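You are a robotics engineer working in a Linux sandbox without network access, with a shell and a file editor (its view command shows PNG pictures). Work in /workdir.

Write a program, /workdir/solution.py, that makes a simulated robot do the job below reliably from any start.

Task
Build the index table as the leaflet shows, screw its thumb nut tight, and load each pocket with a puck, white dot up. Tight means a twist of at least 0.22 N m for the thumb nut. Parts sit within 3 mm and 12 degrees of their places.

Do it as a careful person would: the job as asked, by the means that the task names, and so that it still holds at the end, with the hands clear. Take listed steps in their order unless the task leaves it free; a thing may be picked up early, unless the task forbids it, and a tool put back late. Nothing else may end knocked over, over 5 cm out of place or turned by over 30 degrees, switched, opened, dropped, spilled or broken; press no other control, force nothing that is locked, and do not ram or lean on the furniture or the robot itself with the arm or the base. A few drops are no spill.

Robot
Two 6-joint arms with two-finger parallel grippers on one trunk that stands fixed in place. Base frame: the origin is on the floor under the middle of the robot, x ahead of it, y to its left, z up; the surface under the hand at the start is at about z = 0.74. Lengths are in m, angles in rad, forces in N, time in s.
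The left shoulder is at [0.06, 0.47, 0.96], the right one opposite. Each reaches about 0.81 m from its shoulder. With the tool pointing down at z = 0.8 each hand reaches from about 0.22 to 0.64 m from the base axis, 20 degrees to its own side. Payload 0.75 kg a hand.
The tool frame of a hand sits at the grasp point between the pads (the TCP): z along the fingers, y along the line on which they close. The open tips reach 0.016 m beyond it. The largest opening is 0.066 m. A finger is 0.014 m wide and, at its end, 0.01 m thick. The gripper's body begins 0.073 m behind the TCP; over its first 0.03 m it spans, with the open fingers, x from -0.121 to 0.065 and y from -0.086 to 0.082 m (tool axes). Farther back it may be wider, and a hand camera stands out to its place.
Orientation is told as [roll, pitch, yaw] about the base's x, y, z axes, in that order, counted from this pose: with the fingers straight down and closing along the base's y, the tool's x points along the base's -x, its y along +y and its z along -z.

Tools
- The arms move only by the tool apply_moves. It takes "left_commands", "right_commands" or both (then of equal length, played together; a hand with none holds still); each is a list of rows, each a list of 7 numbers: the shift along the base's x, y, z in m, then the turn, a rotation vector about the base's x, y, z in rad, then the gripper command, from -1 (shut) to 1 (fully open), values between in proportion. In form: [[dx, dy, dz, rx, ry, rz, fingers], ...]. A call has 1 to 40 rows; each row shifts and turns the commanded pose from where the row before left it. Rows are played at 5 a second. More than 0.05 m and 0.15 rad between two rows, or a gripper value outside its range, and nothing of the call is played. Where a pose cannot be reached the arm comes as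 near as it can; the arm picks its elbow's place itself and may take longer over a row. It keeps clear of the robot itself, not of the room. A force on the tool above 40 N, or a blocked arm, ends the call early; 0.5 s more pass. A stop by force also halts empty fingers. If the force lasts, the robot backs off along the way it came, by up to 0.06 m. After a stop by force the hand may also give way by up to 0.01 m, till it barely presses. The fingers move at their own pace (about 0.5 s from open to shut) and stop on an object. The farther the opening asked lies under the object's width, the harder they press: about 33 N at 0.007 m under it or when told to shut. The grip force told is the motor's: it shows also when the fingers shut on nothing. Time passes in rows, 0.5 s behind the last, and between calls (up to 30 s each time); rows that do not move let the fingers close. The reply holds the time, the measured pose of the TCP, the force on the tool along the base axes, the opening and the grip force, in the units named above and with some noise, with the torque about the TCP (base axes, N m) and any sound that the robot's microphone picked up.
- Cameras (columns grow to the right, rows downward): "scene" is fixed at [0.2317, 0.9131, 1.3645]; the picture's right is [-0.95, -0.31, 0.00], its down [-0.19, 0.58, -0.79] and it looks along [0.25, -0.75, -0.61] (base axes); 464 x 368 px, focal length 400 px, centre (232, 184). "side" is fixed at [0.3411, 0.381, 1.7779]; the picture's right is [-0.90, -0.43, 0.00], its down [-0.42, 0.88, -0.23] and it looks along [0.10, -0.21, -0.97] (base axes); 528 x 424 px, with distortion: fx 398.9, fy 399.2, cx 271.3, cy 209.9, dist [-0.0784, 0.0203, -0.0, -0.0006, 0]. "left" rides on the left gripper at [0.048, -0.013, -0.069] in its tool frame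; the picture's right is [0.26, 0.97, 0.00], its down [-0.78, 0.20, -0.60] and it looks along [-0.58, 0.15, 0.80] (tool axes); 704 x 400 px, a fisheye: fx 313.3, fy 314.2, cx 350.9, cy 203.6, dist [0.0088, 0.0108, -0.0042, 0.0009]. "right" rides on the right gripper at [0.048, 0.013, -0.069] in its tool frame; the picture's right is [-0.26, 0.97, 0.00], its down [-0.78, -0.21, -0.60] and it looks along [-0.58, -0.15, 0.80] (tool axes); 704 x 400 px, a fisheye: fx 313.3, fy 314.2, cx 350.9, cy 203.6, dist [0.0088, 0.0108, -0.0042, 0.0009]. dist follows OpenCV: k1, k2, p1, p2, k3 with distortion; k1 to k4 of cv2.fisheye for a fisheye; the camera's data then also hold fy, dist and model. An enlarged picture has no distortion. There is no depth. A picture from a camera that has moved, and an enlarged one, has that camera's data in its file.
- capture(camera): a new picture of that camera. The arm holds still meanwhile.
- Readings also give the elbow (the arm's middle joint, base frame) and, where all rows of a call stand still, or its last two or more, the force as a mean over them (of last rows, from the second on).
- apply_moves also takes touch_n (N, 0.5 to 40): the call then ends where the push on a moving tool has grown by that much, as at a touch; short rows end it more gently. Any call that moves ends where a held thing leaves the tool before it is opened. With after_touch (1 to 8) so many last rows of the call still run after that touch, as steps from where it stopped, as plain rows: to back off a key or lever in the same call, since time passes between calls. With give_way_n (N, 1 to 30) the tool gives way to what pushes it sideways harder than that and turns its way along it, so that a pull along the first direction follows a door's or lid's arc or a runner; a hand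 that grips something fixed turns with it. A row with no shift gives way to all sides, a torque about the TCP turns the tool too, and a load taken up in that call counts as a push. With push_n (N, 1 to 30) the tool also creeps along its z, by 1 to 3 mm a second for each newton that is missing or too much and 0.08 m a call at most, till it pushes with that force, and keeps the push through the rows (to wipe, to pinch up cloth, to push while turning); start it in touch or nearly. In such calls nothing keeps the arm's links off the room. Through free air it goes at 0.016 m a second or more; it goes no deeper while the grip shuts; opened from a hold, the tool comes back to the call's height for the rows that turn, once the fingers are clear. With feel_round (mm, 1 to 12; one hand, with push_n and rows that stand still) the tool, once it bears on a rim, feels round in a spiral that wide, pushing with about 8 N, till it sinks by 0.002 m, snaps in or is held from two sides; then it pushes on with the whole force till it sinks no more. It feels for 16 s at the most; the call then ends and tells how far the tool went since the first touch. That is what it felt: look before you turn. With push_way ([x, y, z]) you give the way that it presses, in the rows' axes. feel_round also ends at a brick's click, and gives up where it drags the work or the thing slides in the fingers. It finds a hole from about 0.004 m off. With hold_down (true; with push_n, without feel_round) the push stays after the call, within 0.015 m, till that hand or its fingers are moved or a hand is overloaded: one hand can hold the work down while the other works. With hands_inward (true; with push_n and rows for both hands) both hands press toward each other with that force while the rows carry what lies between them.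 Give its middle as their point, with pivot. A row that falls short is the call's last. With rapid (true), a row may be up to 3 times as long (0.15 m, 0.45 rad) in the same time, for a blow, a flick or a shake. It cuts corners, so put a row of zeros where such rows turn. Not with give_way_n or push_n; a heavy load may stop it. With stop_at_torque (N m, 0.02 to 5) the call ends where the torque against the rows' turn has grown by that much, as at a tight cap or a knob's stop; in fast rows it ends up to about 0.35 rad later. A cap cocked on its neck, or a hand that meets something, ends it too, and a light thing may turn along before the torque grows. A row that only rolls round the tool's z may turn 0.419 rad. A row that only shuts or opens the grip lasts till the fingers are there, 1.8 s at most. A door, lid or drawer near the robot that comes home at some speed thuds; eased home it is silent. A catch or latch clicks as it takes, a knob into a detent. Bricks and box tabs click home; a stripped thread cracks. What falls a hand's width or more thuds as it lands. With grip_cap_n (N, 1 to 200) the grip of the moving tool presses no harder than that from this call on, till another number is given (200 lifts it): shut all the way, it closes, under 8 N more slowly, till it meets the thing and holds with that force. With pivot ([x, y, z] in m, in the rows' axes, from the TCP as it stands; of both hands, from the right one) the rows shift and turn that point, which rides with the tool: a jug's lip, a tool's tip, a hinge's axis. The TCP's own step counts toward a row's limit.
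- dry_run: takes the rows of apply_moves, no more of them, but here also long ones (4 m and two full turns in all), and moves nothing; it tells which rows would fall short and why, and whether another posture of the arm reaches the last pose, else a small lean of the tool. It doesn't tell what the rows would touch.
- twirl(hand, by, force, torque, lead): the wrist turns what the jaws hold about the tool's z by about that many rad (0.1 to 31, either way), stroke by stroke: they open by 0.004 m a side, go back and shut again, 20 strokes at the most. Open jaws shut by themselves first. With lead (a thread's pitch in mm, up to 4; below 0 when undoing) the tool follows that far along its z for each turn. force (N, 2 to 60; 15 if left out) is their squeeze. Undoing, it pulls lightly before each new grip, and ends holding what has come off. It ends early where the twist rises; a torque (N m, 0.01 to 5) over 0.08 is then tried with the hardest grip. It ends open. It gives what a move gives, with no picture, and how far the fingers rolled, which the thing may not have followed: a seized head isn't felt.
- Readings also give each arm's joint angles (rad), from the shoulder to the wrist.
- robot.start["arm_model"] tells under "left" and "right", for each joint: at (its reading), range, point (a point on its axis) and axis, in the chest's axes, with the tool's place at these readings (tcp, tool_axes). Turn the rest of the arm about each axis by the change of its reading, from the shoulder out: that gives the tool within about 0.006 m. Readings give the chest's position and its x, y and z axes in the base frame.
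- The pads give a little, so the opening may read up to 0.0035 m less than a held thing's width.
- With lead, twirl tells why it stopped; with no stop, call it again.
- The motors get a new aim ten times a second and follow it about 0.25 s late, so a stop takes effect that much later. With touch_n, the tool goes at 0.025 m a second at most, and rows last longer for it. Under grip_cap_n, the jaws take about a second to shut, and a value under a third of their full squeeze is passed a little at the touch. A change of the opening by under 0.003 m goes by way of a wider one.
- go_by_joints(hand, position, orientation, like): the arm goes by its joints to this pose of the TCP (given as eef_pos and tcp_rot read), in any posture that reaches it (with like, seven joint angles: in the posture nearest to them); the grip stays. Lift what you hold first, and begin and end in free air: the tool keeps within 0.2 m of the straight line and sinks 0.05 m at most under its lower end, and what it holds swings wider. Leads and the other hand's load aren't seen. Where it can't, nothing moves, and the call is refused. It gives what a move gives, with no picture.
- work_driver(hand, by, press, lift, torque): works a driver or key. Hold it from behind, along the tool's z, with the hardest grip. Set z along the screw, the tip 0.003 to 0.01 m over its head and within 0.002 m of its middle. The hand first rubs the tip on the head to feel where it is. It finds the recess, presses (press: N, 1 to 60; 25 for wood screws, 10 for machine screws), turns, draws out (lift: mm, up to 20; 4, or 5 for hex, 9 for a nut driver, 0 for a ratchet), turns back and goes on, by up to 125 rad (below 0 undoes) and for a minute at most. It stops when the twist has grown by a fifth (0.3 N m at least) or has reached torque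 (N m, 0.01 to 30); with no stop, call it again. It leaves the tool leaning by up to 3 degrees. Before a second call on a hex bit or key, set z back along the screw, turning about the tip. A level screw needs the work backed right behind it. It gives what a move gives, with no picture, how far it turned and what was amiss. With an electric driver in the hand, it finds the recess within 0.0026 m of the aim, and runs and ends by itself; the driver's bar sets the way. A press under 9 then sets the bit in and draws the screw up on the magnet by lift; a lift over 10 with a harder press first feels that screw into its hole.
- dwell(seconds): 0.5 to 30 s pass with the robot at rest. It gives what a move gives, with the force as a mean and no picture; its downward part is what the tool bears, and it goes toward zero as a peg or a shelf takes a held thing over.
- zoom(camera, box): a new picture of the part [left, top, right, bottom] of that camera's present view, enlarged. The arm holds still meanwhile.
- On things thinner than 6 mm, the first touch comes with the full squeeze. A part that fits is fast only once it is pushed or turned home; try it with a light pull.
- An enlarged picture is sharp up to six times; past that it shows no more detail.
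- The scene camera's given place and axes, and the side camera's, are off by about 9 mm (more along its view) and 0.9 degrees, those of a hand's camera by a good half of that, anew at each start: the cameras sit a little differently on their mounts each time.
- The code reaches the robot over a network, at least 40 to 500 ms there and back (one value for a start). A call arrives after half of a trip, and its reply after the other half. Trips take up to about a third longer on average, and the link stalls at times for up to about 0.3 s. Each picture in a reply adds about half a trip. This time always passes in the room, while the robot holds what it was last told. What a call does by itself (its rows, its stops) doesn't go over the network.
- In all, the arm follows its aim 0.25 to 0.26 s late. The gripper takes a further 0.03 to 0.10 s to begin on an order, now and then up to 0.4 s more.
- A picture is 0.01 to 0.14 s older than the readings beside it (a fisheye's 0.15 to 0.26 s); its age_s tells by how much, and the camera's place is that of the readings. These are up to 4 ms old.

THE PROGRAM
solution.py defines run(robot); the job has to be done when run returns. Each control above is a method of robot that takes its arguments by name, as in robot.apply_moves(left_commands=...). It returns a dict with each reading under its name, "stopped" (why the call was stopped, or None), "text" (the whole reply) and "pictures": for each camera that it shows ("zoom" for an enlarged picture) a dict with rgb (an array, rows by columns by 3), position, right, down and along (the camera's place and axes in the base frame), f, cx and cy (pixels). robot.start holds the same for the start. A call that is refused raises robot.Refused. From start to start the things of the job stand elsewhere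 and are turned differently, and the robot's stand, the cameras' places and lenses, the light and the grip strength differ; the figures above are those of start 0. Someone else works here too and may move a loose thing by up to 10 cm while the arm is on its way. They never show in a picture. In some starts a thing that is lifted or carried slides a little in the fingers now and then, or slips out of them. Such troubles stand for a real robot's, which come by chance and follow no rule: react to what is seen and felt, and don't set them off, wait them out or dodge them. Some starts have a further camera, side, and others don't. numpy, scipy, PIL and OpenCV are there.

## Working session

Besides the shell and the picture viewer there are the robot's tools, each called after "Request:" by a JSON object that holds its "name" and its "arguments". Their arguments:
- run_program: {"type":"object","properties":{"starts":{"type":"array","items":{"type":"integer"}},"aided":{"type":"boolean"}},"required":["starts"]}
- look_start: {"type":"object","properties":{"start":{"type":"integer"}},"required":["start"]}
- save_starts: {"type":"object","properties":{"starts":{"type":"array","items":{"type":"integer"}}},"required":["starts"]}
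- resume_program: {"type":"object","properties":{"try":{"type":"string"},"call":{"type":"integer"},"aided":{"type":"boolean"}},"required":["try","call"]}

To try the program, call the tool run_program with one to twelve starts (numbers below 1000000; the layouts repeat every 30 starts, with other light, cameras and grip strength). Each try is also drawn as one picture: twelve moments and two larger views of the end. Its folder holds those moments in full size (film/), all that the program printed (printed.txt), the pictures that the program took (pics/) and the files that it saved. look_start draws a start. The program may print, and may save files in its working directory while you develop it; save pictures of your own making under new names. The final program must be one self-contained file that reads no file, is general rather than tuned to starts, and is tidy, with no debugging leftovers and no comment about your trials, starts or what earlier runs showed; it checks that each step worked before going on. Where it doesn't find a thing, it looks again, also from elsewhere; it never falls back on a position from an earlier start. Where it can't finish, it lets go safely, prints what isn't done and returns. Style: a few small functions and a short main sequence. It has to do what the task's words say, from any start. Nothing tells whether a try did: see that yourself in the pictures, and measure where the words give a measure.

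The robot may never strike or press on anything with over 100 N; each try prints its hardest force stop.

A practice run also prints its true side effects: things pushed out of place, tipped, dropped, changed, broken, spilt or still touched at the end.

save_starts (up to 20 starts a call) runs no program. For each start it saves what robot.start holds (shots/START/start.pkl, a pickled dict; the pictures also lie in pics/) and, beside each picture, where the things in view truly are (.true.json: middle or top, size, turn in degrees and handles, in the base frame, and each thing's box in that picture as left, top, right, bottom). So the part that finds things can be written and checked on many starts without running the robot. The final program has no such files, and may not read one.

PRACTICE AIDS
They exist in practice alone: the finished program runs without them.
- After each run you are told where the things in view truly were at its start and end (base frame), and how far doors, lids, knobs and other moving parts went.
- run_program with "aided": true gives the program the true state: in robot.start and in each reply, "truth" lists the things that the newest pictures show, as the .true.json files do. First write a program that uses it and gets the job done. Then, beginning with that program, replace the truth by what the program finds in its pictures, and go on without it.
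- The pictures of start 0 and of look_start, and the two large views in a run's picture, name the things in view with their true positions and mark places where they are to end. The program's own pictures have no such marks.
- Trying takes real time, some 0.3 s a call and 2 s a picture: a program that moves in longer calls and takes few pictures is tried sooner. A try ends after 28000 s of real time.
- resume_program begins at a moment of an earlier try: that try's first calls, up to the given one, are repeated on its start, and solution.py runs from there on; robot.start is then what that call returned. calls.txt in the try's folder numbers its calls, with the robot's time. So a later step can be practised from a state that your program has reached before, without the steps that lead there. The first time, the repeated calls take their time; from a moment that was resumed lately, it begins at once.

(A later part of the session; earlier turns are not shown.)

View /tmp/a.png

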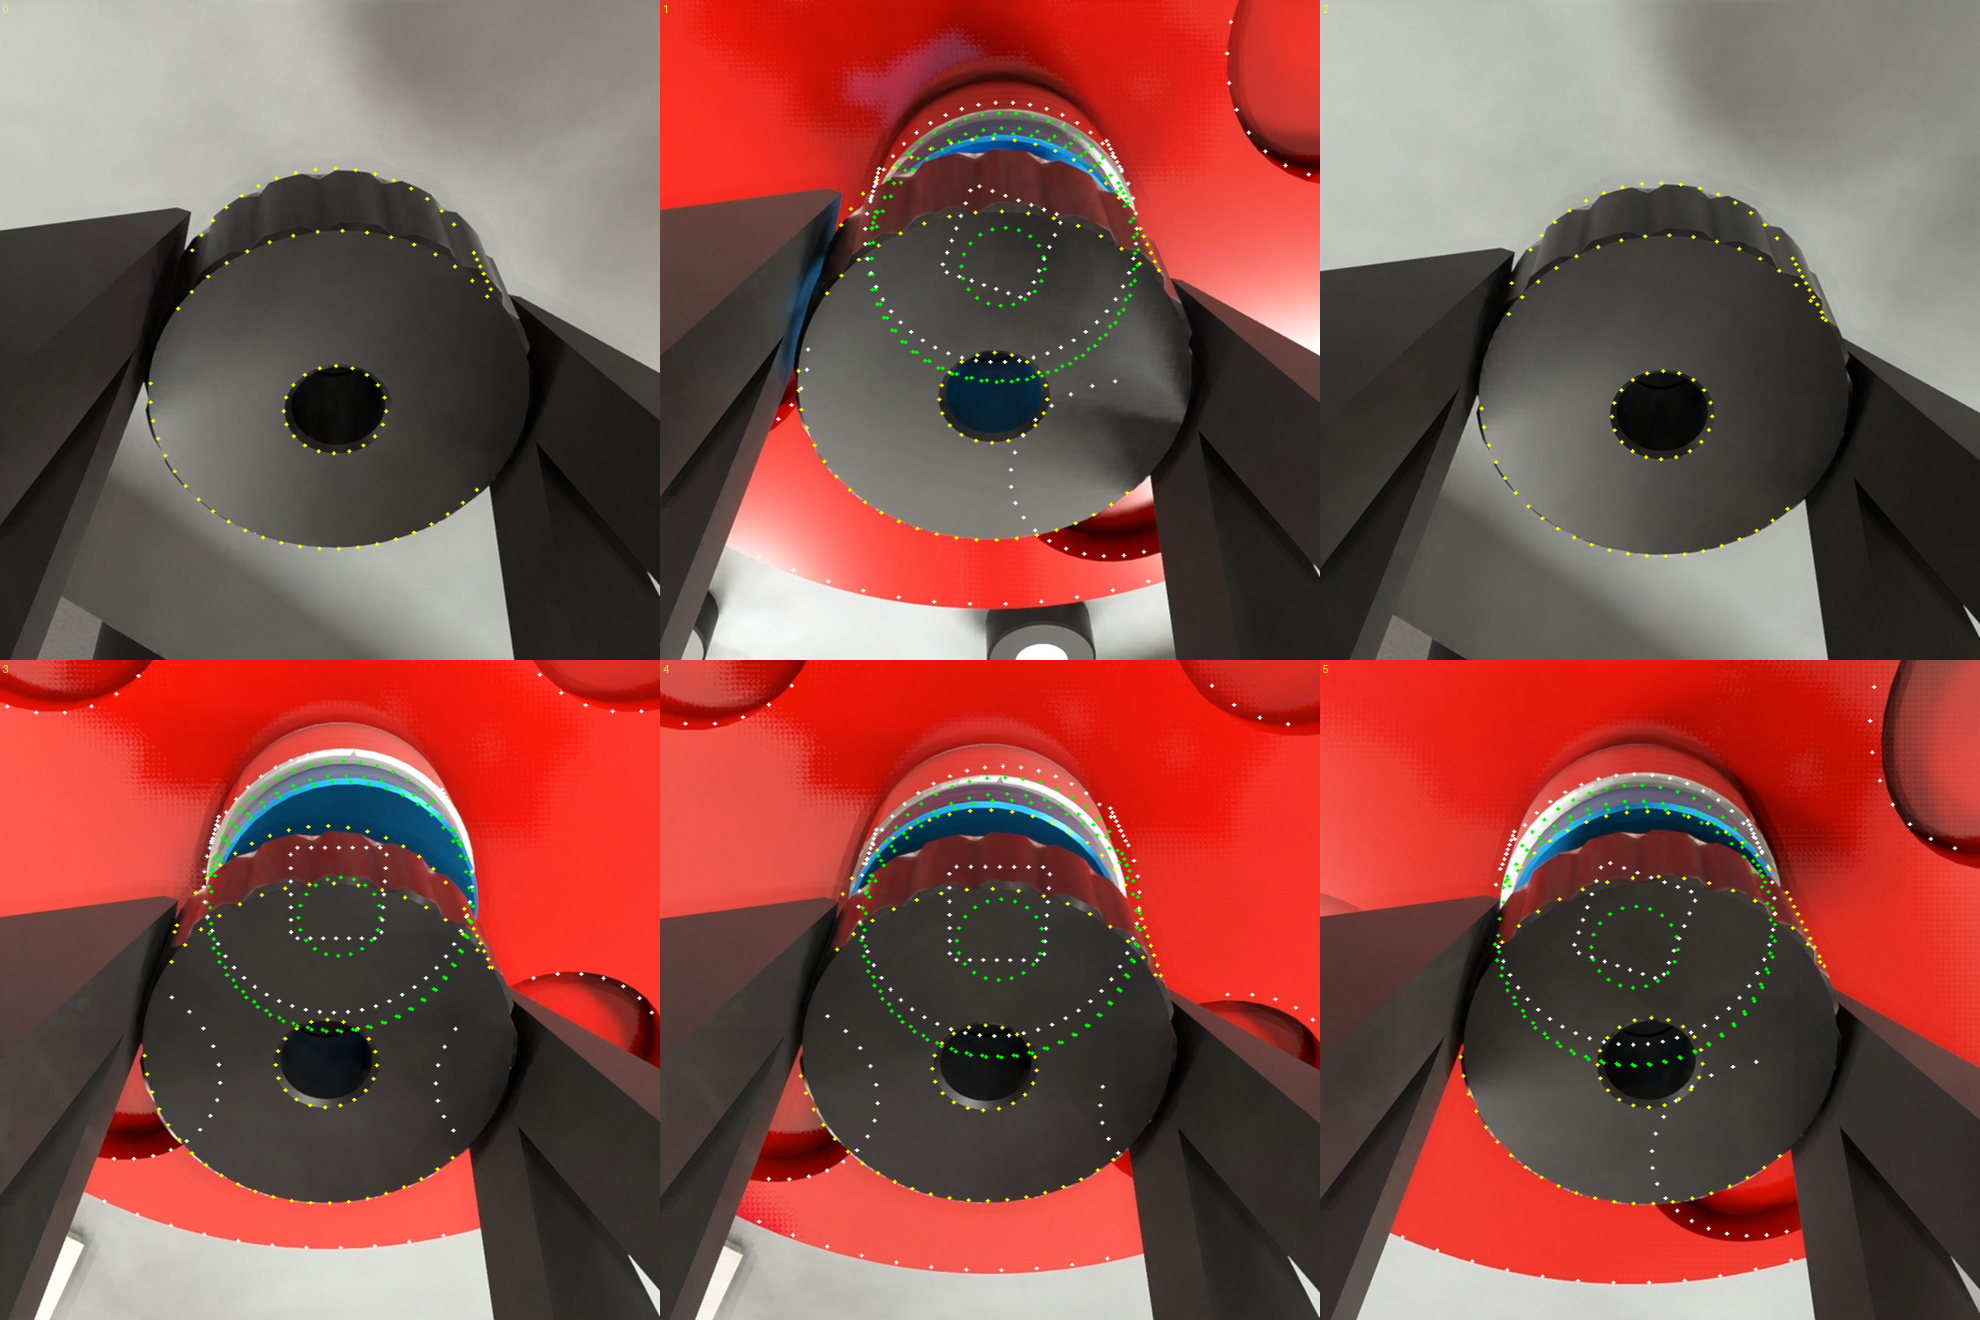

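```bash
cd /workdir; ls; wc -l src/*.py dev/*.py; cat src/a_math.py src/b_shapes.py
```

```text
dev
pics
runs
shots
solution.py
src
start0
   153 src/a_math.py
    76 src/b_shapes.py
   140 src/c_vision.py
   108 src/d_models.py
   189 src/e_arm.py
   117 src/f_finding.py
   113 src/g_calib.py
   130 src/h_cell.py
   106 src/i_survey.py
   133 src/j_grips.py
   250 src/k_handling.py
    88 src/l_nut.py
    65 src/z_main.py
    60 dev/ex.py
   112 dev/geo.py
    69 dev/hook.py
    12 dev/mont.py
    22 dev/off.py
    13 dev/old.py
    12 dev/pfit.py
    29 dev/plantest.py
     3 dev/sub.py
    21 dev/tomo.py
  2021 total
"""Builds the index table, tightens its thumb nut and loads its four pockets.

Each arm first calibrates itself and its hand camera on the table's base. Parts are found by colour,
measured by fitting their edges in enlarged pictures, and measured again in the hand and in place.
"""
import itertools
from dataclasses import dataclass, replace

import cv2
import numpy as np
from scipy.optimize import least_squares
from scipy.spatial import KDTree
from scipy.spatial.transform import Rotation

TABLE = 0.74
UP = np.array([0.0, 0.0, 1.0])
TURN = 2 * np.pi


class Trouble(Exception):
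    """A step that did not work."""


class Stopped(Trouble):
    """A move that the robot ended early."""


# ---------------------------------------------------------------- poses

def rotation(vector):
    return cv2.Rodrigues(np.array(vector, float))[0]


def rotvec(matrix):
    return Rotation.from_matrix(matrix[:3, :3]).as_rotvec()


def pose(position=(0, 0, 0), matrix=np.eye(3)):
    result = np.eye(4)
    result[:3, :3], result[:3, 3] = matrix[:3, :3], position
    return result


def spin(angle):
    return pose(matrix=rotation([0, 0, angle]))


def pitch(angle):
    return pose(matrix=rotation([0, angle, 0]))


def upright(x, y, z, yaw=0.0):
    return pose((x, y, z), spin(yaw))


def raised(frame, height):
    return pose(height * UP) @ frame


def nudged(frame, step):
    """The frame shifted by step[:3] and turned about its own origin by step[3:]."""
    return pose(frame[:3, 3] + step[:3], rotation(step[3:]) @ frame[:3, :3])


def difference(frame, other):
    """The step that nudges other onto frame."""
    return np.r_[frame[:3, 3] - other[:3, 3], rotvec(frame[:3, :3] @ other[:3, :3].T)]


def inverse(frame):
    return pose(-frame[:3, 3] @ frame[:3, :3], frame[:3, :3].T)


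def apply(frame, points):
    return np.asarray(points, float) @ frame[:3, :3].T + frame[:3, 3]


def length(vector):
    return np.linalg.norm(vector, axis=-1)


def unit(vector):
    return vector / (length(vector)[..., None] + 1e-12)


def wrap(angle, period=TURN):
    return (angle + period / 2) % period - period / 2


def yaw_of(frame):
    """The turn about the vertical that is left when the frame's tilt is taken out."""
    return np.arctan2(frame[1, 0] - frame[0, 1], frame[0, 0] + frame[1, 1])


def tilt_of(frame):
    return np.arccos(np.clip(frame[2, 2], -1, 1))


def apart(frame, other):
    return length(frame[:2, 3] - other[:2, 3])


def facing(azimuth, lean):
    """Tool orientation: fingers down, leaning toward the azimuth, closing on a level line."""
    return spin(azimuth) @ pitch(np.pi - lean)


def swung(swing, azimuth):
    """Tool orientation: fingers down at that azimuth, then turned by a level rotation vector."""
    return pose(matrix=rotation(swing)) @ facing(azimuth, 0)


# ---------------------------------------------------------------- kinematics

ELBOW, FOREARM, HAND = np.array([0.05955, 0, 0.3]), 0.3, 0.1997
UPPER_ARM, CROOK = length(ELBOW), np.arctan2(ELBOW[0], ELBOW[2])
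LOWEST = np.array([-2.9, -1.7, 0.1, -2.9, 0.15, -2.95])
HIGHEST = np.array([2.9, 1.2, 3.0, 2.9, 2.15, 2.95])


def links(shoulder, q):
    """The frames of the six joints and of the tool."""
    steps = [pose(shoulder, spin(q[0])), pitch(q[1]), pose(ELBOW, pitch(q[2])),
             pose(FOREARM * UP, spin(q[3])), pitch(q[4]), spin(q[5]), pose(HAND * UP)]
    return list(itertools.accumulate(steps, np.matmul))


def forward(shoulder, q):
    return links(shoulder, q)[-1]


def jacobian(shoulder, q, point):
    frames = links(shoulder, q)[:6]
    axes = np.array([frame[:3, k] for frame, k in zip(frames, (2, 1, 1, 2, 1, 2))])
    return np.vstack([np.cross(axes, [point - frame[:3, 3] for frame in frames]).T, axes.T])


def wrist_of(tool):
    return tool[:3, 3] - HAND * tool[:3, 2]


def backward(shoulder, tool):
    """Joint angles for a tool pose, elbow up; the arm is stretched where the pose is too far."""
    x, y, z = wrist_of(tool) - shoulder
    reach = np.hypot(x, y)
    cosine = (reach ** 2 + z ** 2 - UPPER_ARM ** 2 - FOREARM ** 2) / (2 * UPPER_ARM * FOREARM)
    bend = np.arccos(np.clip(cosine, -1, 1))
    waist = np.arctan2(y, x)
    upper = np.arctan2(reach, z) - np.arctan2(FOREARM * np.sin(bend), UPPER_ARM + FOREARM * np.cos(bend))
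    w = (spin(waist) @ pitch(upper + bend))[:3, :3].T @ tool[:3, :3]
    return np.array([waist, upper - CROOK, bend + CROOK, np.arctan2(w[1, 2], w[0, 2]),
                     np.arccos(np.clip(w[2, 2], -1, 1)), np.arctan2(w[2, 1], -w[2, 0])])


# ---------------------------------------------------------------- shapes
# An edge is a row of nine numbers: a point, its tangent, and a direction from which it can be seen.

TOP, OUTSIDE, INSIDE, BEVEL = (0, 1), (1, 0), (-1, 0), (1, 1)


def curve(points, z, seen=TOP):
    """Edges along a level line of points that runs anticlockwise round the material."""
    points = np.asarray(points, float)
    middle, along = (points[1:] + points[:-1]) / 2, unit(np.diff(points, axis=0))
    one = np.ones(len(middle))
    return np.c_[middle, z * one, along, 0 * one, seen[0] * along[:, 1], -seen[0] * along[:, 0], seen[1] * one]


def arc(radius, centre=(0, 0), start=0.0, end=TURN, count=48):
    angles = np.linspace(start, end, count + 1)
    return np.add(centre, radius * np.c_[np.cos(angles), np.sin(angles)])


def ring(radius, z, seen=TOP, centre=(0, 0), count=48):
    return curve(arc(radius, centre, count=count), z, seen)


def path(corners, step=0.002):
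    corners = np.array(corners, float)
    sides = [np.linspace(a, b, int(length(b - a) / step) + 1, endpoint=False) for a, b in zip(corners, corners[1:])]
    return np.vstack(sides + [corners[-1]])


def rings(*profile):
    """Rings for (radius, z) or (radius, z, seen) in millimetres."""
    return np.vstack([ring(r / 1000, z / 1000, *seen, count=int(np.clip(3 * r, 20, 72))) for r, z, *seen in profile])


def box(x0, x1, y0, y1, z, seen=TOP, step=0.002):
    return curve(path([(x0, y0), (x1, y0), (x1, y1), (x0, y1), (x0, y0)], step), z, seen)


def riser(x, y, z0, z1, seen=UP, step=0.002):
    heights = np.arange(z0 + step / 2, z1, step)
    return np.array([[x, y, z, 0, 0, 1, *seen] for z in heights]).reshape(-1, 9)


def placed(frame, edges):
    return np.c_[apply(frame, edges[:, :3]), edges[:, 3:6] @ frame[:3, :3].T, edges[:, 6:] @ frame[:3, :3].T]


def fourfold(*edges):
    return np.vstack([placed(spin(k * TURN / 4), np.vstack(edges)) for k in range(4)])


class Shape:
    """Fixed edges and upright cylinders (x, y, radius, bottom, top); cores hide edges but have no outline."""

    def __init__(self, edges, cylinders=(), cores=()):
        self.edges, self.cylinders, self.solids = np.vstack(edges), cylinders, [*cylinders, *cores]

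    def seen_from(self, eye):
        edges = [self.edges]
        for x, y, radius, bottom, top in self.cylinders:
            away = eye[:2] - (x, y)
            half = np.arccos(min(radius / length(away), 1))
            for angle in np.arctan2(away[1], away[0]) + np.array([-half, half]) if half else ():
                edges.append(riser(x + radius * np.cos(angle), y + radius * np.sin(angle), bottom, top))
        edges = np.vstack(edges)
        sight = eye - edges[:, :3]
        seen = (unit(sight) * edges[:, 6:]).sum(1) > 0.05
        for x, y, radius, bottom, top in self.solids:
            offset = edges[:, :2] - (x, y)
            nearest = -(offset * sight[:, :2]).sum(1) / (length(sight[:, :2]) ** 2 + 1e-12)
            enters, leaves = (np.maximum(z - edges[:, 2], 0) / np.maximum(sight[:, 2], 1e-6) for z in (bottom, top))
            nearest = np.clip(nearest, enters, leaves)
            seen &= (leaves < 1e-4) | (length(offset + nearest[:, None] * sight[:, :2]) > radius - 3e-4)
        return edges[seen]
```

```bash
cd /workdir; cat src/c_vision.py src/d_models.py
```

```text
# ---------------------------------------------------------------- pictures

FINGER = np.array([(-0.0018, 0, 0.0151), (0.008, 0, 0.0151), (-0.0018, 0.002, 0.0151), (0.008, 0.002, 0.0151),
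                   (-0.027, 0.007, -0.055), (0.022, 0.007, -0.055), (-0.027, 0.032, -0.055), (0.022, 0.032, -0.055)])


def project(lens, points):
    """Pixels of points that are given in the camera's frame."""
    if lens.get('model') == 'fisheye':
        angle = np.arctan2(length(points[..., :2]), points[..., 2])
        angle = angle * np.polyval([*lens['dist'][::-1], 1], np.minimum(angle, 1.5) ** 2)
        flat = unit(points[..., :2]) * angle[..., None]
    else:
        flat = points[..., :2] / np.maximum(points[..., 2:], 1e-3)
    return flat * [lens['f'], lens.get('fy', lens['f'])] + [lens['cx'], lens['cy']]


class View:
    """A picture from a hand's camera, with the arm's joint angles and opening at that moment."""

    def __init__(self, arm, picture, with_fingers=False):
        self.arm, self.gap, self.lens, self.rgb = arm, arm.gap, picture, picture['rgb']
        self.focus = np.array([picture['f'], picture.get('fy', picture['f'])])
        self.centre = np.array([picture['cx'], picture['cy']])
        axes = Rotation.from_matrix(np.c_[picture['right'], picture['down'], picture['along']]).as_matrix()
        self.joints = backward(arm.shoulder, pose(picture['position'], axes) @ inverse(arm.given_mount))
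        smooth = cv2.GaussianBlur(self.rgb.astype(np.float32), (0, 0), 1.1)
        total = smooth.sum(2, keepdims=True) + 45
        self.features = np.concatenate([np.log(total), 1.5 * smooth / total], 2)
        self.free = np.ones(total.shape[:2], np.uint8) if with_fingers else self.beside_fingers(arm.gap)

    def tool(self):
        return forward(self.arm.shoulder, self.joints + self.arm.offsets)

    def camera(self):
        return self.tool() @ self.arm.mount

    def project(self, points):
        return project(self.lens, points)

    def beside_fingers(self, gap, margin=0.0006):
        """Ones where the picture is not hidden by the fingers."""
        free = np.ones(self.rgb.shape[:2], np.uint8)
        corners = np.vstack([FINGER + margin * np.array(s) for s in itertools.product((-1, 1), repeat=3)])
        if self.lens.get('model') == 'fisheye':
            rows, columns = np.indices(free.shape)
            free[np.hypot(columns - self.centre[0], rows - self.centre[1]) > 1.05 * self.focus[0]] = 0
        for side in (-1, 1):
            points = apply(inverse(self.arm.mount), (corners + [0, gap / 2, 0]) * [1, side, 1])
            pixels = self.project(points)
            cv2.fillConvexPoly(free, cv2.convexHull(np.clip(pixels, -3e4, 3e4).astype(np.int32)), 0)
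        return free

    def sample(self, image, pixels):
        pixels = np.atleast_2d(np.clip(pixels, -9, 9999)).astype(np.float32)
        return cv2.remap(image, pixels[..., 0], pixels[..., 1], cv2.INTER_LINEAR)

    def outline(self, shape, frame, masked=True):
        """Where the shape's edges lie in the picture: points (camera frame), pixels and normals."""
        edges = placed(frame, shape.seen_from(inverse(frame)[:3, 3]))
        pixels = self.project(edges[:, :3])
        normals = unit(self.project(edges[:, :3] + 1e-5 * edges[:, 3:6]) - pixels)[:, ::-1] * [1, -1]
        keep = ((pixels > 4) & (pixels < np.array(self.free.shape[::-1]) - 5)).all(1)
        if masked and keep.any():
            keep &= self.sample(self.free, pixels[None])[0] > 0
        return edges[keep, :3], pixels[keep], normals[keep]

    def edge_offsets(self, pixels, normals, reach):
        """Edges along each normal: their distances and steepnesses."""
        steps = np.arange(-reach - 2, reach + 2.5)
        along = normals[:, None, ::-1] * [1, -1]
        line = pixels[:, None] + steps[None, :, None] * normals[:, None]
        profile = sum(self.sample(self.features, line + k * along) for k in (-1.5, 0, 1.5)) / 3
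        slope = length(profile[:, 2:] - profile[:, :-2]) / 2
        before, here, after = slope[:, :-2], slope[:, 1:-1], slope[:, 2:]
        peak = (here >= before) & (here > after)
        shift = np.where(peak, 0.5 * (before - after) / np.minimum(before - 2 * here + after, -1e-9), 0)
        return steps[2:-2] + shift, peak * here

    def directions(self, shrink):
        """A small picture of edge directions, as doubled angles."""
        small = cv2.resize(self.features, None, fx=1 / shrink, fy=1 / shrink, interpolation=cv2.INTER_AREA)
        field = ((cv2.Sobel(small, -1, 1, 0) + 1j * cv2.Sobel(small, -1, 0, 1)) ** 2).sum(2) / 64
        field *= cv2.resize(cv2.erode(self.free, np.ones((9, 9))), field.shape[::-1]) / (abs(field) + 0.03 ** 2)
        return cv2.GaussianBlur(np.dstack([field.real, field.imag]).astype(np.float32), (0, 0), 0.8)


def slide(view, shape, frames, reach, shrink=4):
    """Slides each frame (camera frame) across the picture to where its edges fit best; the best first."""
    margin = int(reach * view.focus[0] / length(frames[0][:3, 3]) / shrink) + 1
    field = view.directions(shrink)
    padded = cv2.copyMakeBorder(field, margin, margin, margin, margin, cv2.BORDER_CONSTANT)
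    results = []
    for frame in frames:
        _, pixels, normals = view.outline(shape, frame, masked=False)
        if len(pixels) < 10:
            continue
        template = np.zeros_like(field)
        columns, rows = np.minimum((pixels / shrink).astype(int), np.array(field.shape[1::-1]) - 1).T
        np.add.at(template, (rows, columns), np.c_[normals[:, 0] ** 2 - normals[:, 1] ** 2, 2 * normals.prod(1)])
        _, score, _, best = cv2.minMaxLoc(cv2.matchTemplate(padded, template, cv2.TM_CCORR))
        middle = np.median(pixels, 0) - view.centre
        old, new = (unit(np.r_[p / view.focus, 1]) for p in (middle, middle + shrink * (np.array(best) - margin)))
        results.append((score / len(pixels), pose(matrix=rotation(np.cross(old, new))) @ frame))
    return [frame for _, frame in sorted(results, key=lambda result: -result[0])]


def edge_pull(view, camera, shape, frame, width, masked=True):
    """How the picture's edges pull on the frame: weighted normal equations, and each edge's match."""
    points, pixels, normals = view.outline(shape, inverse(camera) @ frame, masked)
    if len(points) < 8:
        return np.zeros((6, 6)), np.zeros(6), np.zeros(8)
    offsets, steepness = view.edge_offsets(pixels, normals, int(3 * width) + 1)
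    nearness = np.exp(-0.5 * (offsets / width) ** 2)
    likely = nearness * steepness ** 2 / (steepness ** 2 + 0.06 ** 2)
    target = offsets[np.arange(len(points)), likely.argmax(1)]
    weight = likely.max(1) / (likely.max(1) + 0.1) / (1 + width) ** 2 * min(1, 100 / len(points))
    match = (nearness * steepness ** 2 / (steepness ** 2 + 0.012 ** 2)).max(1)
    push = normals * view.focus / points[:, 2:]
    push = np.c_[push, -(push * points[:, :2]).sum(1) / points[:, 2]] @ camera[:3, :3].T
    slopes = np.c_[push, np.cross(apply(camera, points) - frame[:3, 3], push)]
    return slopes.T @ (slopes * weight[:, None]), slopes.T @ (weight * target), match


def refine(sights, shape, frame, prior, spread, widths=(6, 4, 3, 2, 1.5), masked=True, pivot=(0, 0, 0)):
    """Fits a frame to the edges in (view, camera pose) pairs; returns it, its match and its information.

    The spread tells how far the pivot, a point of the shape, may shift and turn from the prior.
    """
    lever = np.eye(6)
    lever[:3, 3:] = np.cross(np.eye(3), prior[:3, :3] @ pivot).T
    stiffness = lever.T @ np.diag(1 / np.square(spread)) @ lever
    for width in np.repeat(widths, 3):
        pulls = [edge_pull(view, camera, shape, frame, width, masked) for view, camera in sights]
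        information = sum(pull[0] for pull in pulls)
        force = sum(pull[1] for pull in pulls) + stiffness @ difference(prior, frame)
        frame = nudged(frame, np.linalg.solve(information + stiffness, force))
    return frame, np.concatenate([pull[2] for pull in pulls]).mean(), information


# ---------------------------------------------------------------- the things of the job
# The base's frame lies on the table under the housing, with x toward the motor's shaft.
# A part's frame lies in the middle of its underside.

SCREWS = [(x, y) for x in (-0.063, 0.093) for y in (-0.058, 0.073)]
MARKS = Shape([box(-0.03, 0.06, -0.065, -0.047, 0.012, step=0.003),
               *[ring(0.00215, 0.0147, centre=screw, count=16) for screw in SCREWS]])
BASE = Shape([MARKS.edges, box(-0.075, 0.105, -0.07, 0.085, 0.0115, step=0.008), rings((17.8, 35.5), (23.5, 36.2))],
             [(0, 0, 0.0237, 0.012, 0.035)])
POCKET = 0.0557 * np.sqrt([0.5, 0.5])


def finger_shape(gap):
    lines = [((-0.0018, 0, 0.0151), (0.008, 0, 0.0151)), ((-0.0018, 0, 0.0151), (-0.0145, 0.0035, -0.02)),
             ((0.008, 0.002, 0.0151), (0.0121, 0.0107, -0.005))]
    edges = []
    for line, side in itertools.product(lines, (-1, 1)):
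        a, b = np.add(line, [0, gap / 2, 0]) * [1, side, 1]
        edges += [[*point, *unit(b - a), 0, 0, -1] for point in np.linspace(a, b, 22)[1:-1]]
    return Shape(edges)


def crank_shape():
    body = arc(0.0259, start=0.77, end=TURN - 0.77)
    hollow = arc(0.0361, (0.05, 0), np.pi + 0.52, np.pi - 0.52, 16)
    arm = np.vstack([path([(0.024, -0.0091), (0.0355, -0.0075)])[:-1], arc(0.0075, (0.0355, 0), -1.57, 1.57, 12),
                     path([(0.0355, 0.0075), (0.024, 0.0091)])[1:]])
    hole = np.vstack([arc(0.0052, start=0.9, end=TURN - 0.9, count=16), path([(0.0032, -0.003), (0.0032, 0.003)], 0.001)])
    return Shape([curve(body, 0.014), curve(body, 0.0003, OUTSIDE), curve(hollow, 0.014), curve(arm, 0.0053),
                  ring(0.0029, 0.0133, centre=(0.0355, 0), count=14), rings((10.2, 27.5)), curve(hole, 0.0275)],
                 [(0, 0, 0.0102, 0.014, 0.0275)], [(-0.004, 0, 0.018, 0, 0.014)])


def cross_shape():
    slot = [path([(0.0355, -0.0032), (0.015, -0.0032)]), path([(0.015, 0.0032), (0.0355, 0.0032)])]
    tips = [arc(0.0356, start=a, end=a + 0.155, count=3) for a in (0.09, -0.245)]
    hollow = arc(0.0266, (0.0354, 0.0354), -1.6, -3.11, 20)
    quarter = [curve(line, 0.008) for line in (*slot, *tips, hollow)] + [curve(hollow, 0.0003, OUTSIDE)]
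    return Shape([fourfold(*quarter), rings((12.6, 21.8)), box(-0.0063, 0.0063, -0.0063, 0.0063, 0.0218)],
                 [(0, 0, 0.0126, 0.008, 0.0218)])


def spindle_shape():
    corner = [riser(0.006, 0.006, 0.028, 0.0915, seen, 0.003) for seen in ((1, 0, 0), (0, 1, 0))]
    flat = [curve(path([(half, -half), (half, half)], 0.0015), z, seen)
            for half, z, seen in ((0.006, 0.028, OUTSIDE), (0.006, 0.0915, (1, 0.6)), (0.0045, 0.094, OUTSIDE))]
    turned = rings((7.5, 1, OUTSIDE), (10.5, 24.3, OUTSIDE), (10.4, 28), (4, 109.5, (1, 1.3)), (3, 111))
    return Shape([fourfold(*corner, *flat), turned],
                 [(0, 0, 0.0039, 0.094, 0.1095), (0, 0, 0.0105, 0.024, 0.028), (0, 0, 0.0075, 0.001, 0.024)],
                 [(0, 0, 0.006, 0.028, 0.0915)])


def turned_shape(radius, height, *profile):
    return Shape([rings(*profile)], [(0, 0, radius, 0, height)])


@dataclass(eq=False)
class Kind:
    """A kind of part. Its bulk is a few upright cylinders (x, radius, height); the last one is gripped."""
    name: str
    shape: Shape
    colour: str
    face: tuple          # inner and outer radius and height of a ring that shows the colour
    bulk: list
    tips: float          # how far over the underside the fingertips end
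    period: float = 0    # the turn after which it looks the same; 0 if round
    count: int = 1

    def __post_init__(self):
        self.radius = max(x + radius for x, radius, _ in self.bulk)
        self.width, self.height = 2 * self.bulk[-1][1], self.bulk[-1][2]


BEARING = Kind('ball bearing', turned_shape(0.0175, 0.0103, (14.2, 10.8), (10.2, 10.7), (8.3, 11), (7.6, 10),
                                            (17.5, 10.3, BEVEL), (17.5, 0.6, OUTSIDE)),
               'red', (0.0112, 0.0132, 0.0107), [(0, 0.0175, 0.011)], 0.0045)
SPINDLE = Kind('spindle', spindle_shape(), None, None, [(0, 0.0105, 0.028), (0, 0.006, 0.111)], 0.07, TURN / 4)
CRANK = Kind('drive crank', crank_shape(), 'green', (0.007, 0.016, 0.02),
             [(0, 0.026, 0.014), (0.0355, 0.0075, 0.0135), (0, 0.0102, 0.0275)], 0.0165, TURN)
CROSS = Kind('geneva cross', cross_shape(), 'yellow', (0.01, 0.02, 0.015),
             [(0, 0.0356, 0.008), (0, 0.0126, 0.022)], 0.011, TURN / 4)
SLEEVE = Kind('spacer sleeve', turned_shape(0.014, 0.0155, (9.8, 16), (8.8, 15), (13.5, 16), (14, 15.5, BEVEL),
                                            (14, 0.5, OUTSIDE)),
              'black', (0.0105, 0.013, 0.016), [(0, 0.014, 0.016)], 0.004)
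DISC = Kind('index disc', Shape([rings((83.5, 12), (83.5, 0.3, OUTSIDE), (18.1, 28)),
                                 fourfold(ring(0.02, 0.012, centre=POCKET, count=32)),
                                 box(-0.0063, 0.0063, -0.0063, 0.0063, 0.028)], [(0, 0, 0.018, 0.012, 0.028)]),
            'red', (0.04, 0.08, 0.012), [(0, 0.0835, 0.012), (0, 0.018, 0.028)], 0.015, TURN / 4)
WASHER = Kind('clamp washer', turned_shape(0.017, 0.0075, (5.3, 8), (4.3, 7), (16.5, 8), (17, 7.5, BEVEL), (17, 0.5, OUTSIDE)),
              'blue', (0.007, 0.015, 0.008), [(0, 0.017, 0.008)], 0.0015)
NUT = Kind('thumb nut', turned_shape(0.0179, 0.0195, (4.35, 19.3), (5, 20), (17.8, 19.7), (17.7, 0.5, OUTSIDE)),
           'black', (0.006, 0.016, 0.02), [(0, 0.018, 0.02)], 0.005)
PUCK = Kind('work puck', turned_shape(0.019, 0.018, (9, 19.1), (18, 19), (19, 18, BEVEL), (19, 1, OUTSIDE)),
            'black', (0.0105, 0.017, 0.019), [(0, 0.019, 0.019)], 0.0085, count=4)
KINDS = (BEARING, SPINDLE, CRANK, CROSS, SLEEVE, DISC, WASHER, NUT, PUCK)
SOCKET_FLOOR, NUT_ON_THREAD, NUT_SEATED = 0.008, 0.1268, 0.119
BOARD = Kind('peg board', Shape([box(-0.167, 0.032, -0.035, 0.035, 0.007, step=0.005), rings((13.6, 27), (13.6, 7, OUTSIDE)),
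                                 placed(pose(SOCKET_FLOOR * UP), SPINDLE.shape.edges)],
                                [(0, 0, 0.0136, 0.007, 0.027)], [(0, 0, 0.006, 0.027, 0.1)]), None, None, [(0, 0, 0)], 0)


@dataclass(eq=False)
class Thing:
    kind: Kind
    frame: np.ndarray
    fitted: bool = False
```

```bash
cd /workdir; cat src/e_arm.py
```

```text
# ---------------------------------------------------------------- the arms

OPEN = 0.066
STIFFNESS = np.array([40, 100, 110, 30, 55, 11])


class Arm:
    """One arm, moved in true poses: its calibration and the give and friction of its joints are allowed for."""

    def __init__(self, robot, side):
        sign = 1 if side == 'left' else -1
        axes = [[0.2562 * sign, -0.7765, -0.5755], [0.9666, 0.206 * sign, 0.1525 * sign], [-0.001, -0.5955, 0.8034]]
        self.robot, self.side, self.sign = robot, side, sign
        self.shoulder = np.array([0.06, 0.47 * sign, 0.96])
        self.given_mount = pose([0.0477, -0.0122 * sign, -0.0698], Rotation.from_matrix(axes).as_matrix())
        self.mount, self.offsets = self.given_mount, np.zeros(6)
        self.trim, self.opening = np.zeros(6), OPEN
        self.lens = robot.start['pictures'][side]
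        self.read(robot.start)
        self.aim = self.joints + self.lag(self.joints)

    def read(self, reply):
        axes = Rotation.from_euler('xyz', reply[self.side + '_tcp_rot']).as_matrix() @ np.diag([-1, 1, -1])
        self.joints = backward(self.shoulder, pose(reply[self.side + '_eef_pos'], axes))
        self.gap, self.reply = reply[self.side + '_finger_gap'], reply

    def tool(self):
        return forward(self.shoulder, self.joints + self.offsets)

    def twist(self):
        """The torque of the roll joint, told as a clockwise torque about the upright."""
        along = forward(self.shoulder, self.joints)[:3, 2]
        return np.dot(self.reply[self.side + '_wrist_torque'], along) / along[2]

    def bearing_to(self, point):
        return np.arctan2(point[1] - self.shoulder[1], point[0] - self.shoulder[0])

    def reaches(self, tool, limit=0.588):
        if length(wrist_of(tool) - self.shoulder) > limit:
            return False
        q = backward(self.shoulder, tool)
        return (q > LOWEST).all() and (q < HIGHEST).all()

    def lifted(self, tool, height):
        """The tool raised to at least that height, and drawn in where it would be out of reach."""
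        tool = raised(tool, max(0, height - tool[2, 3]))
        wrist = wrist_of(tool) - self.shoulder
        excess = length(wrist[:2]) - np.sqrt(max(0.595 ** 2 - wrist[2] ** 2, 0))
        return pose(np.r_[-max(excess, 0) * unit(wrist[:2]), 0]) @ tool

    def lag(self, q, way=0):
        """How far the command must lie ahead of each joint, against weight and, on its way, against friction."""
        reach = UPPER_ARM * np.sin(q[1] + CROOK) + FOREARM * np.sin(q[1] + q[2]) - 0.26
        weight = np.array([0, -0.0105 - 0.048 * reach, -0.011, 0, 0, 0])
        friction = np.array([0.0035, 0.006 + 0.02 * reach, 0.005, 0.001, 0.001, 0.003])
        return weight + friction * way + self.trim

    def play(self, aims, **options):
        """Sends joint aims as rows."""
        rows, last = [], self.aim
        for aim in aims:
            step = difference(forward(self.shoulder, aim), forward(self.shoulder, last))
            count = int(max(length(step[:3]) / 0.047, length(step[3:]) / 0.14)) + 1
            tools = [forward(self.shoulder, q) for q in np.linspace(last, aim, count + 1)]
            rows += [[*difference(b, a).tolist(), 2 * self.opening / OPEN - 1] for a, b in zip(tools, tools[1:])]
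            last = aim
        self.aim = last
        for first in range(0, len(rows), 40):
            self.read(self.robot.apply_moves(**{self.side + '_commands': rows[first:first + 40]}, **options))
            if self.reply['stopped']:
                self.trim = np.zeros(6)
                self.aim = self.joints + self.lag(self.joints)
                raise Stopped(f"the {self.side} arm was stopped: {self.reply['stopped']}")

    def drive(self, goals, touching=False, force=0.0, rest=True, **options):
        """Moves through joint angles, pressing down with a force. In free air, what the lag model missed is allowed for."""
        if not touching:
            self.trim += self.aim - self.joints - self.lag(self.joints)
        aims, last, way = [], self.joints, 0
        for q in goals + goals[-1:] * 2 * rest:
            way = np.clip(way + (q - last) / 0.002, -1, 1)
            push = -force * jacobian(self.shoulder, q, forward(self.shoulder, q)[:3, 3])[2] / STIFFNESS
            aims.append(q + self.lag(q, way) + push)
            last = q
        self.play(aims + [last + self.lag(last) + push] * rest, **options)

    def dip(self, depth, roll, touching):
        """Lowers the tool by the shoulder alone, and rolls it."""
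        step = np.array([0, depth / length(self.tool()[:2, 3] - self.shoulder[:2]), 0, 0, 0, roll])
        self.drive([self.joints + share * step for share in (0.3, 0.6, 0.85, 1)], touching)

    def relax(self):
        """Takes the strain out of the arm, so that it stays where it is when it lets go."""
        self.play([self.joints + self.lag(self.joints)])

    def line(self, start, end, pace=0.03):
        """Tool poses on a straight line, with a gentle start and end."""
        ends = []
        for tool in (start, end):
            waist = self.bearing_to(wrist_of(tool))
            azimuth = waist + wrap(yaw_of(tool @ pitch(np.pi)) - waist)
            ends.append(np.r_[tool[:3, 3], rotvec(tool @ inverse(facing(azimuth, 0))), azimuth])
        step = ends[1] - ends[0]
        times = np.linspace(0, np.pi, int(max(length(step[:3]) / pace, length(step[3:]) / 0.085)) + 2)[1:]
        return [pose(v[:3], swung(v[3:6], v[6])) for v in ends[0] + np.outer(0.5 - 0.5 * np.cos(times), step)]

    def route(self, corners, pace=0.03):
        corners = [self.tool(), *corners]
        return [tool for a, b in zip(corners, corners[1:]) for tool in self.line(a, b, pace)]

    def joints_for(self, tool):
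        return backward(self.shoulder, tool) - self.offsets

    def move(self, *corners, pace=0.03, touching=False, force=0.0, **options):
        self.drive([self.joints_for(tool) for tool in self.route(corners, pace)], touching, force, **options)

    def error_at(self, goal, spot):
        """How far a spot of the tool is from its place at the goal, and how the joints move it."""
        return (difference(goal @ pose(spot), self.tool() @ pose(spot)),
                jacobian(self.shoulder, self.joints + self.offsets, apply(self.tool(), spot)))

    def correction(self, goal, spot, slack, movers, upward):
        """Joint steps toward the goal. Big joints that are within their slack stay, and the movers make up for them."""
        error, slopes = self.error_at(goal, spot)
        step, weights = self.joints_for(goal) - self.joints, np.array([1, 1, upward, 0.03, 0.03, 0.05])
        step[:3] *= abs(step[:3]) > slack
        step[movers] += np.linalg.lstsq(slopes[:, movers] * weights[:, None], (error - slopes @ step) * weights, rcond=None)[0]
        return step

    def settle(self, goal, across, height, spot=(0, 0, 0.012)):
        """Corrects the pose until a spot of the tool is in its place; returns what is left."""
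        for ease in np.linspace(1, 1.7, 10):
            error, _ = self.error_at(goal, spot)
            if length(error[:2]) < across * ease and abs(error[2]) < height * ease and length(error[3:]) < 0.014 * ease:
                break
            slack = np.array([0.003, 0.001, 0.005] if abs(error[2]) > height * ease else [0.004, 0.006, 0.008]) * ease
            step = self.correction(goal, spot, slack, [3, 4, 5], 0.05)
            self.drive([self.joints + step / 2, self.joints + step])
        return error

    def line_up(self, goal, spot, height, across):
        """Sets the arm at a height over the goal, so that a dip takes a spot of the tool there."""
        for ease in np.linspace(1, 1.7, 10):
            error, slopes = self.error_at(goal, spot)
            left, spare = error - slopes[:, 1] * error[2] / slopes[2, 1], -error[2] - height
            if length(left[:2]) < across * ease and length(left[3:]) < 0.014 * ease and -0.002 < spare < 0.004:
                break
            step = self.correction(goal, spot, np.array([0.004, 0, 0.008]) * ease, [1, 3, 4, 5], 1)
            step[1] += height / slopes[2, 1]
            step[1] *= not -0.003 < step[1] < 0.006
            self.drive([self.joints + step / 2, self.joints + step])
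        note('  lined up', left * 1e3, round(spare * 1e3, 1))

    def grip(self, opening, **options):
        self.opening = opening
        self.play([self.aim] * 2, **options)

    def picture(self, take, **options):
        """A view taken while the arm is at rest."""
        for _ in range(4):
            view = View(self, take(), **options)
            moved = length(difference(view.tool(), self.tool())[:3])
            self.joints = view.joints
            if moved < 0.0008:
                break
        return view

    def capture(self):
        return self.picture(lambda: self.robot.capture(camera=self.side)['pictures'][self.side])

    def zoom(self, point, radius, **options):
        """An enlarged view of a ball round a point."""
        seen = apply(inverse(self.tool() @ self.mount), point)
        half = np.clip(self.lens['f'] * np.arctan(radius / length(seen)), 60, 200)
        middle = np.clip(project(self.lens, seen), half, np.array(self.lens['rgb'].shape[1::-1]) - half)
        region = [int(v) for v in (*(middle - half), *(middle + half))]
        return self.picture(lambda: self.robot.zoom(camera=self.side, box=region)['pictures']['zoom'], **options)

    def view_pose(self, point, distance, sway=(0, 0), turn=0.0):
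        """A pose that points at a point from a distance, leaning outward only as far as the reach asks."""
        bearing = self.bearing_to(point)
        for outward in sorted(np.arange(-0.6, 1.3, 0.03), key=abs):
            swing = apply(spin(bearing), [sway[1], -sway[0] - outward, 0])
            tool = pose(point, swung(swing, bearing + turn)) @ pose(-distance * UP)
            if self.reaches(tool, 0.575) and self.reaches(raised(tool, 0.03)):
                return tool
        return None
```

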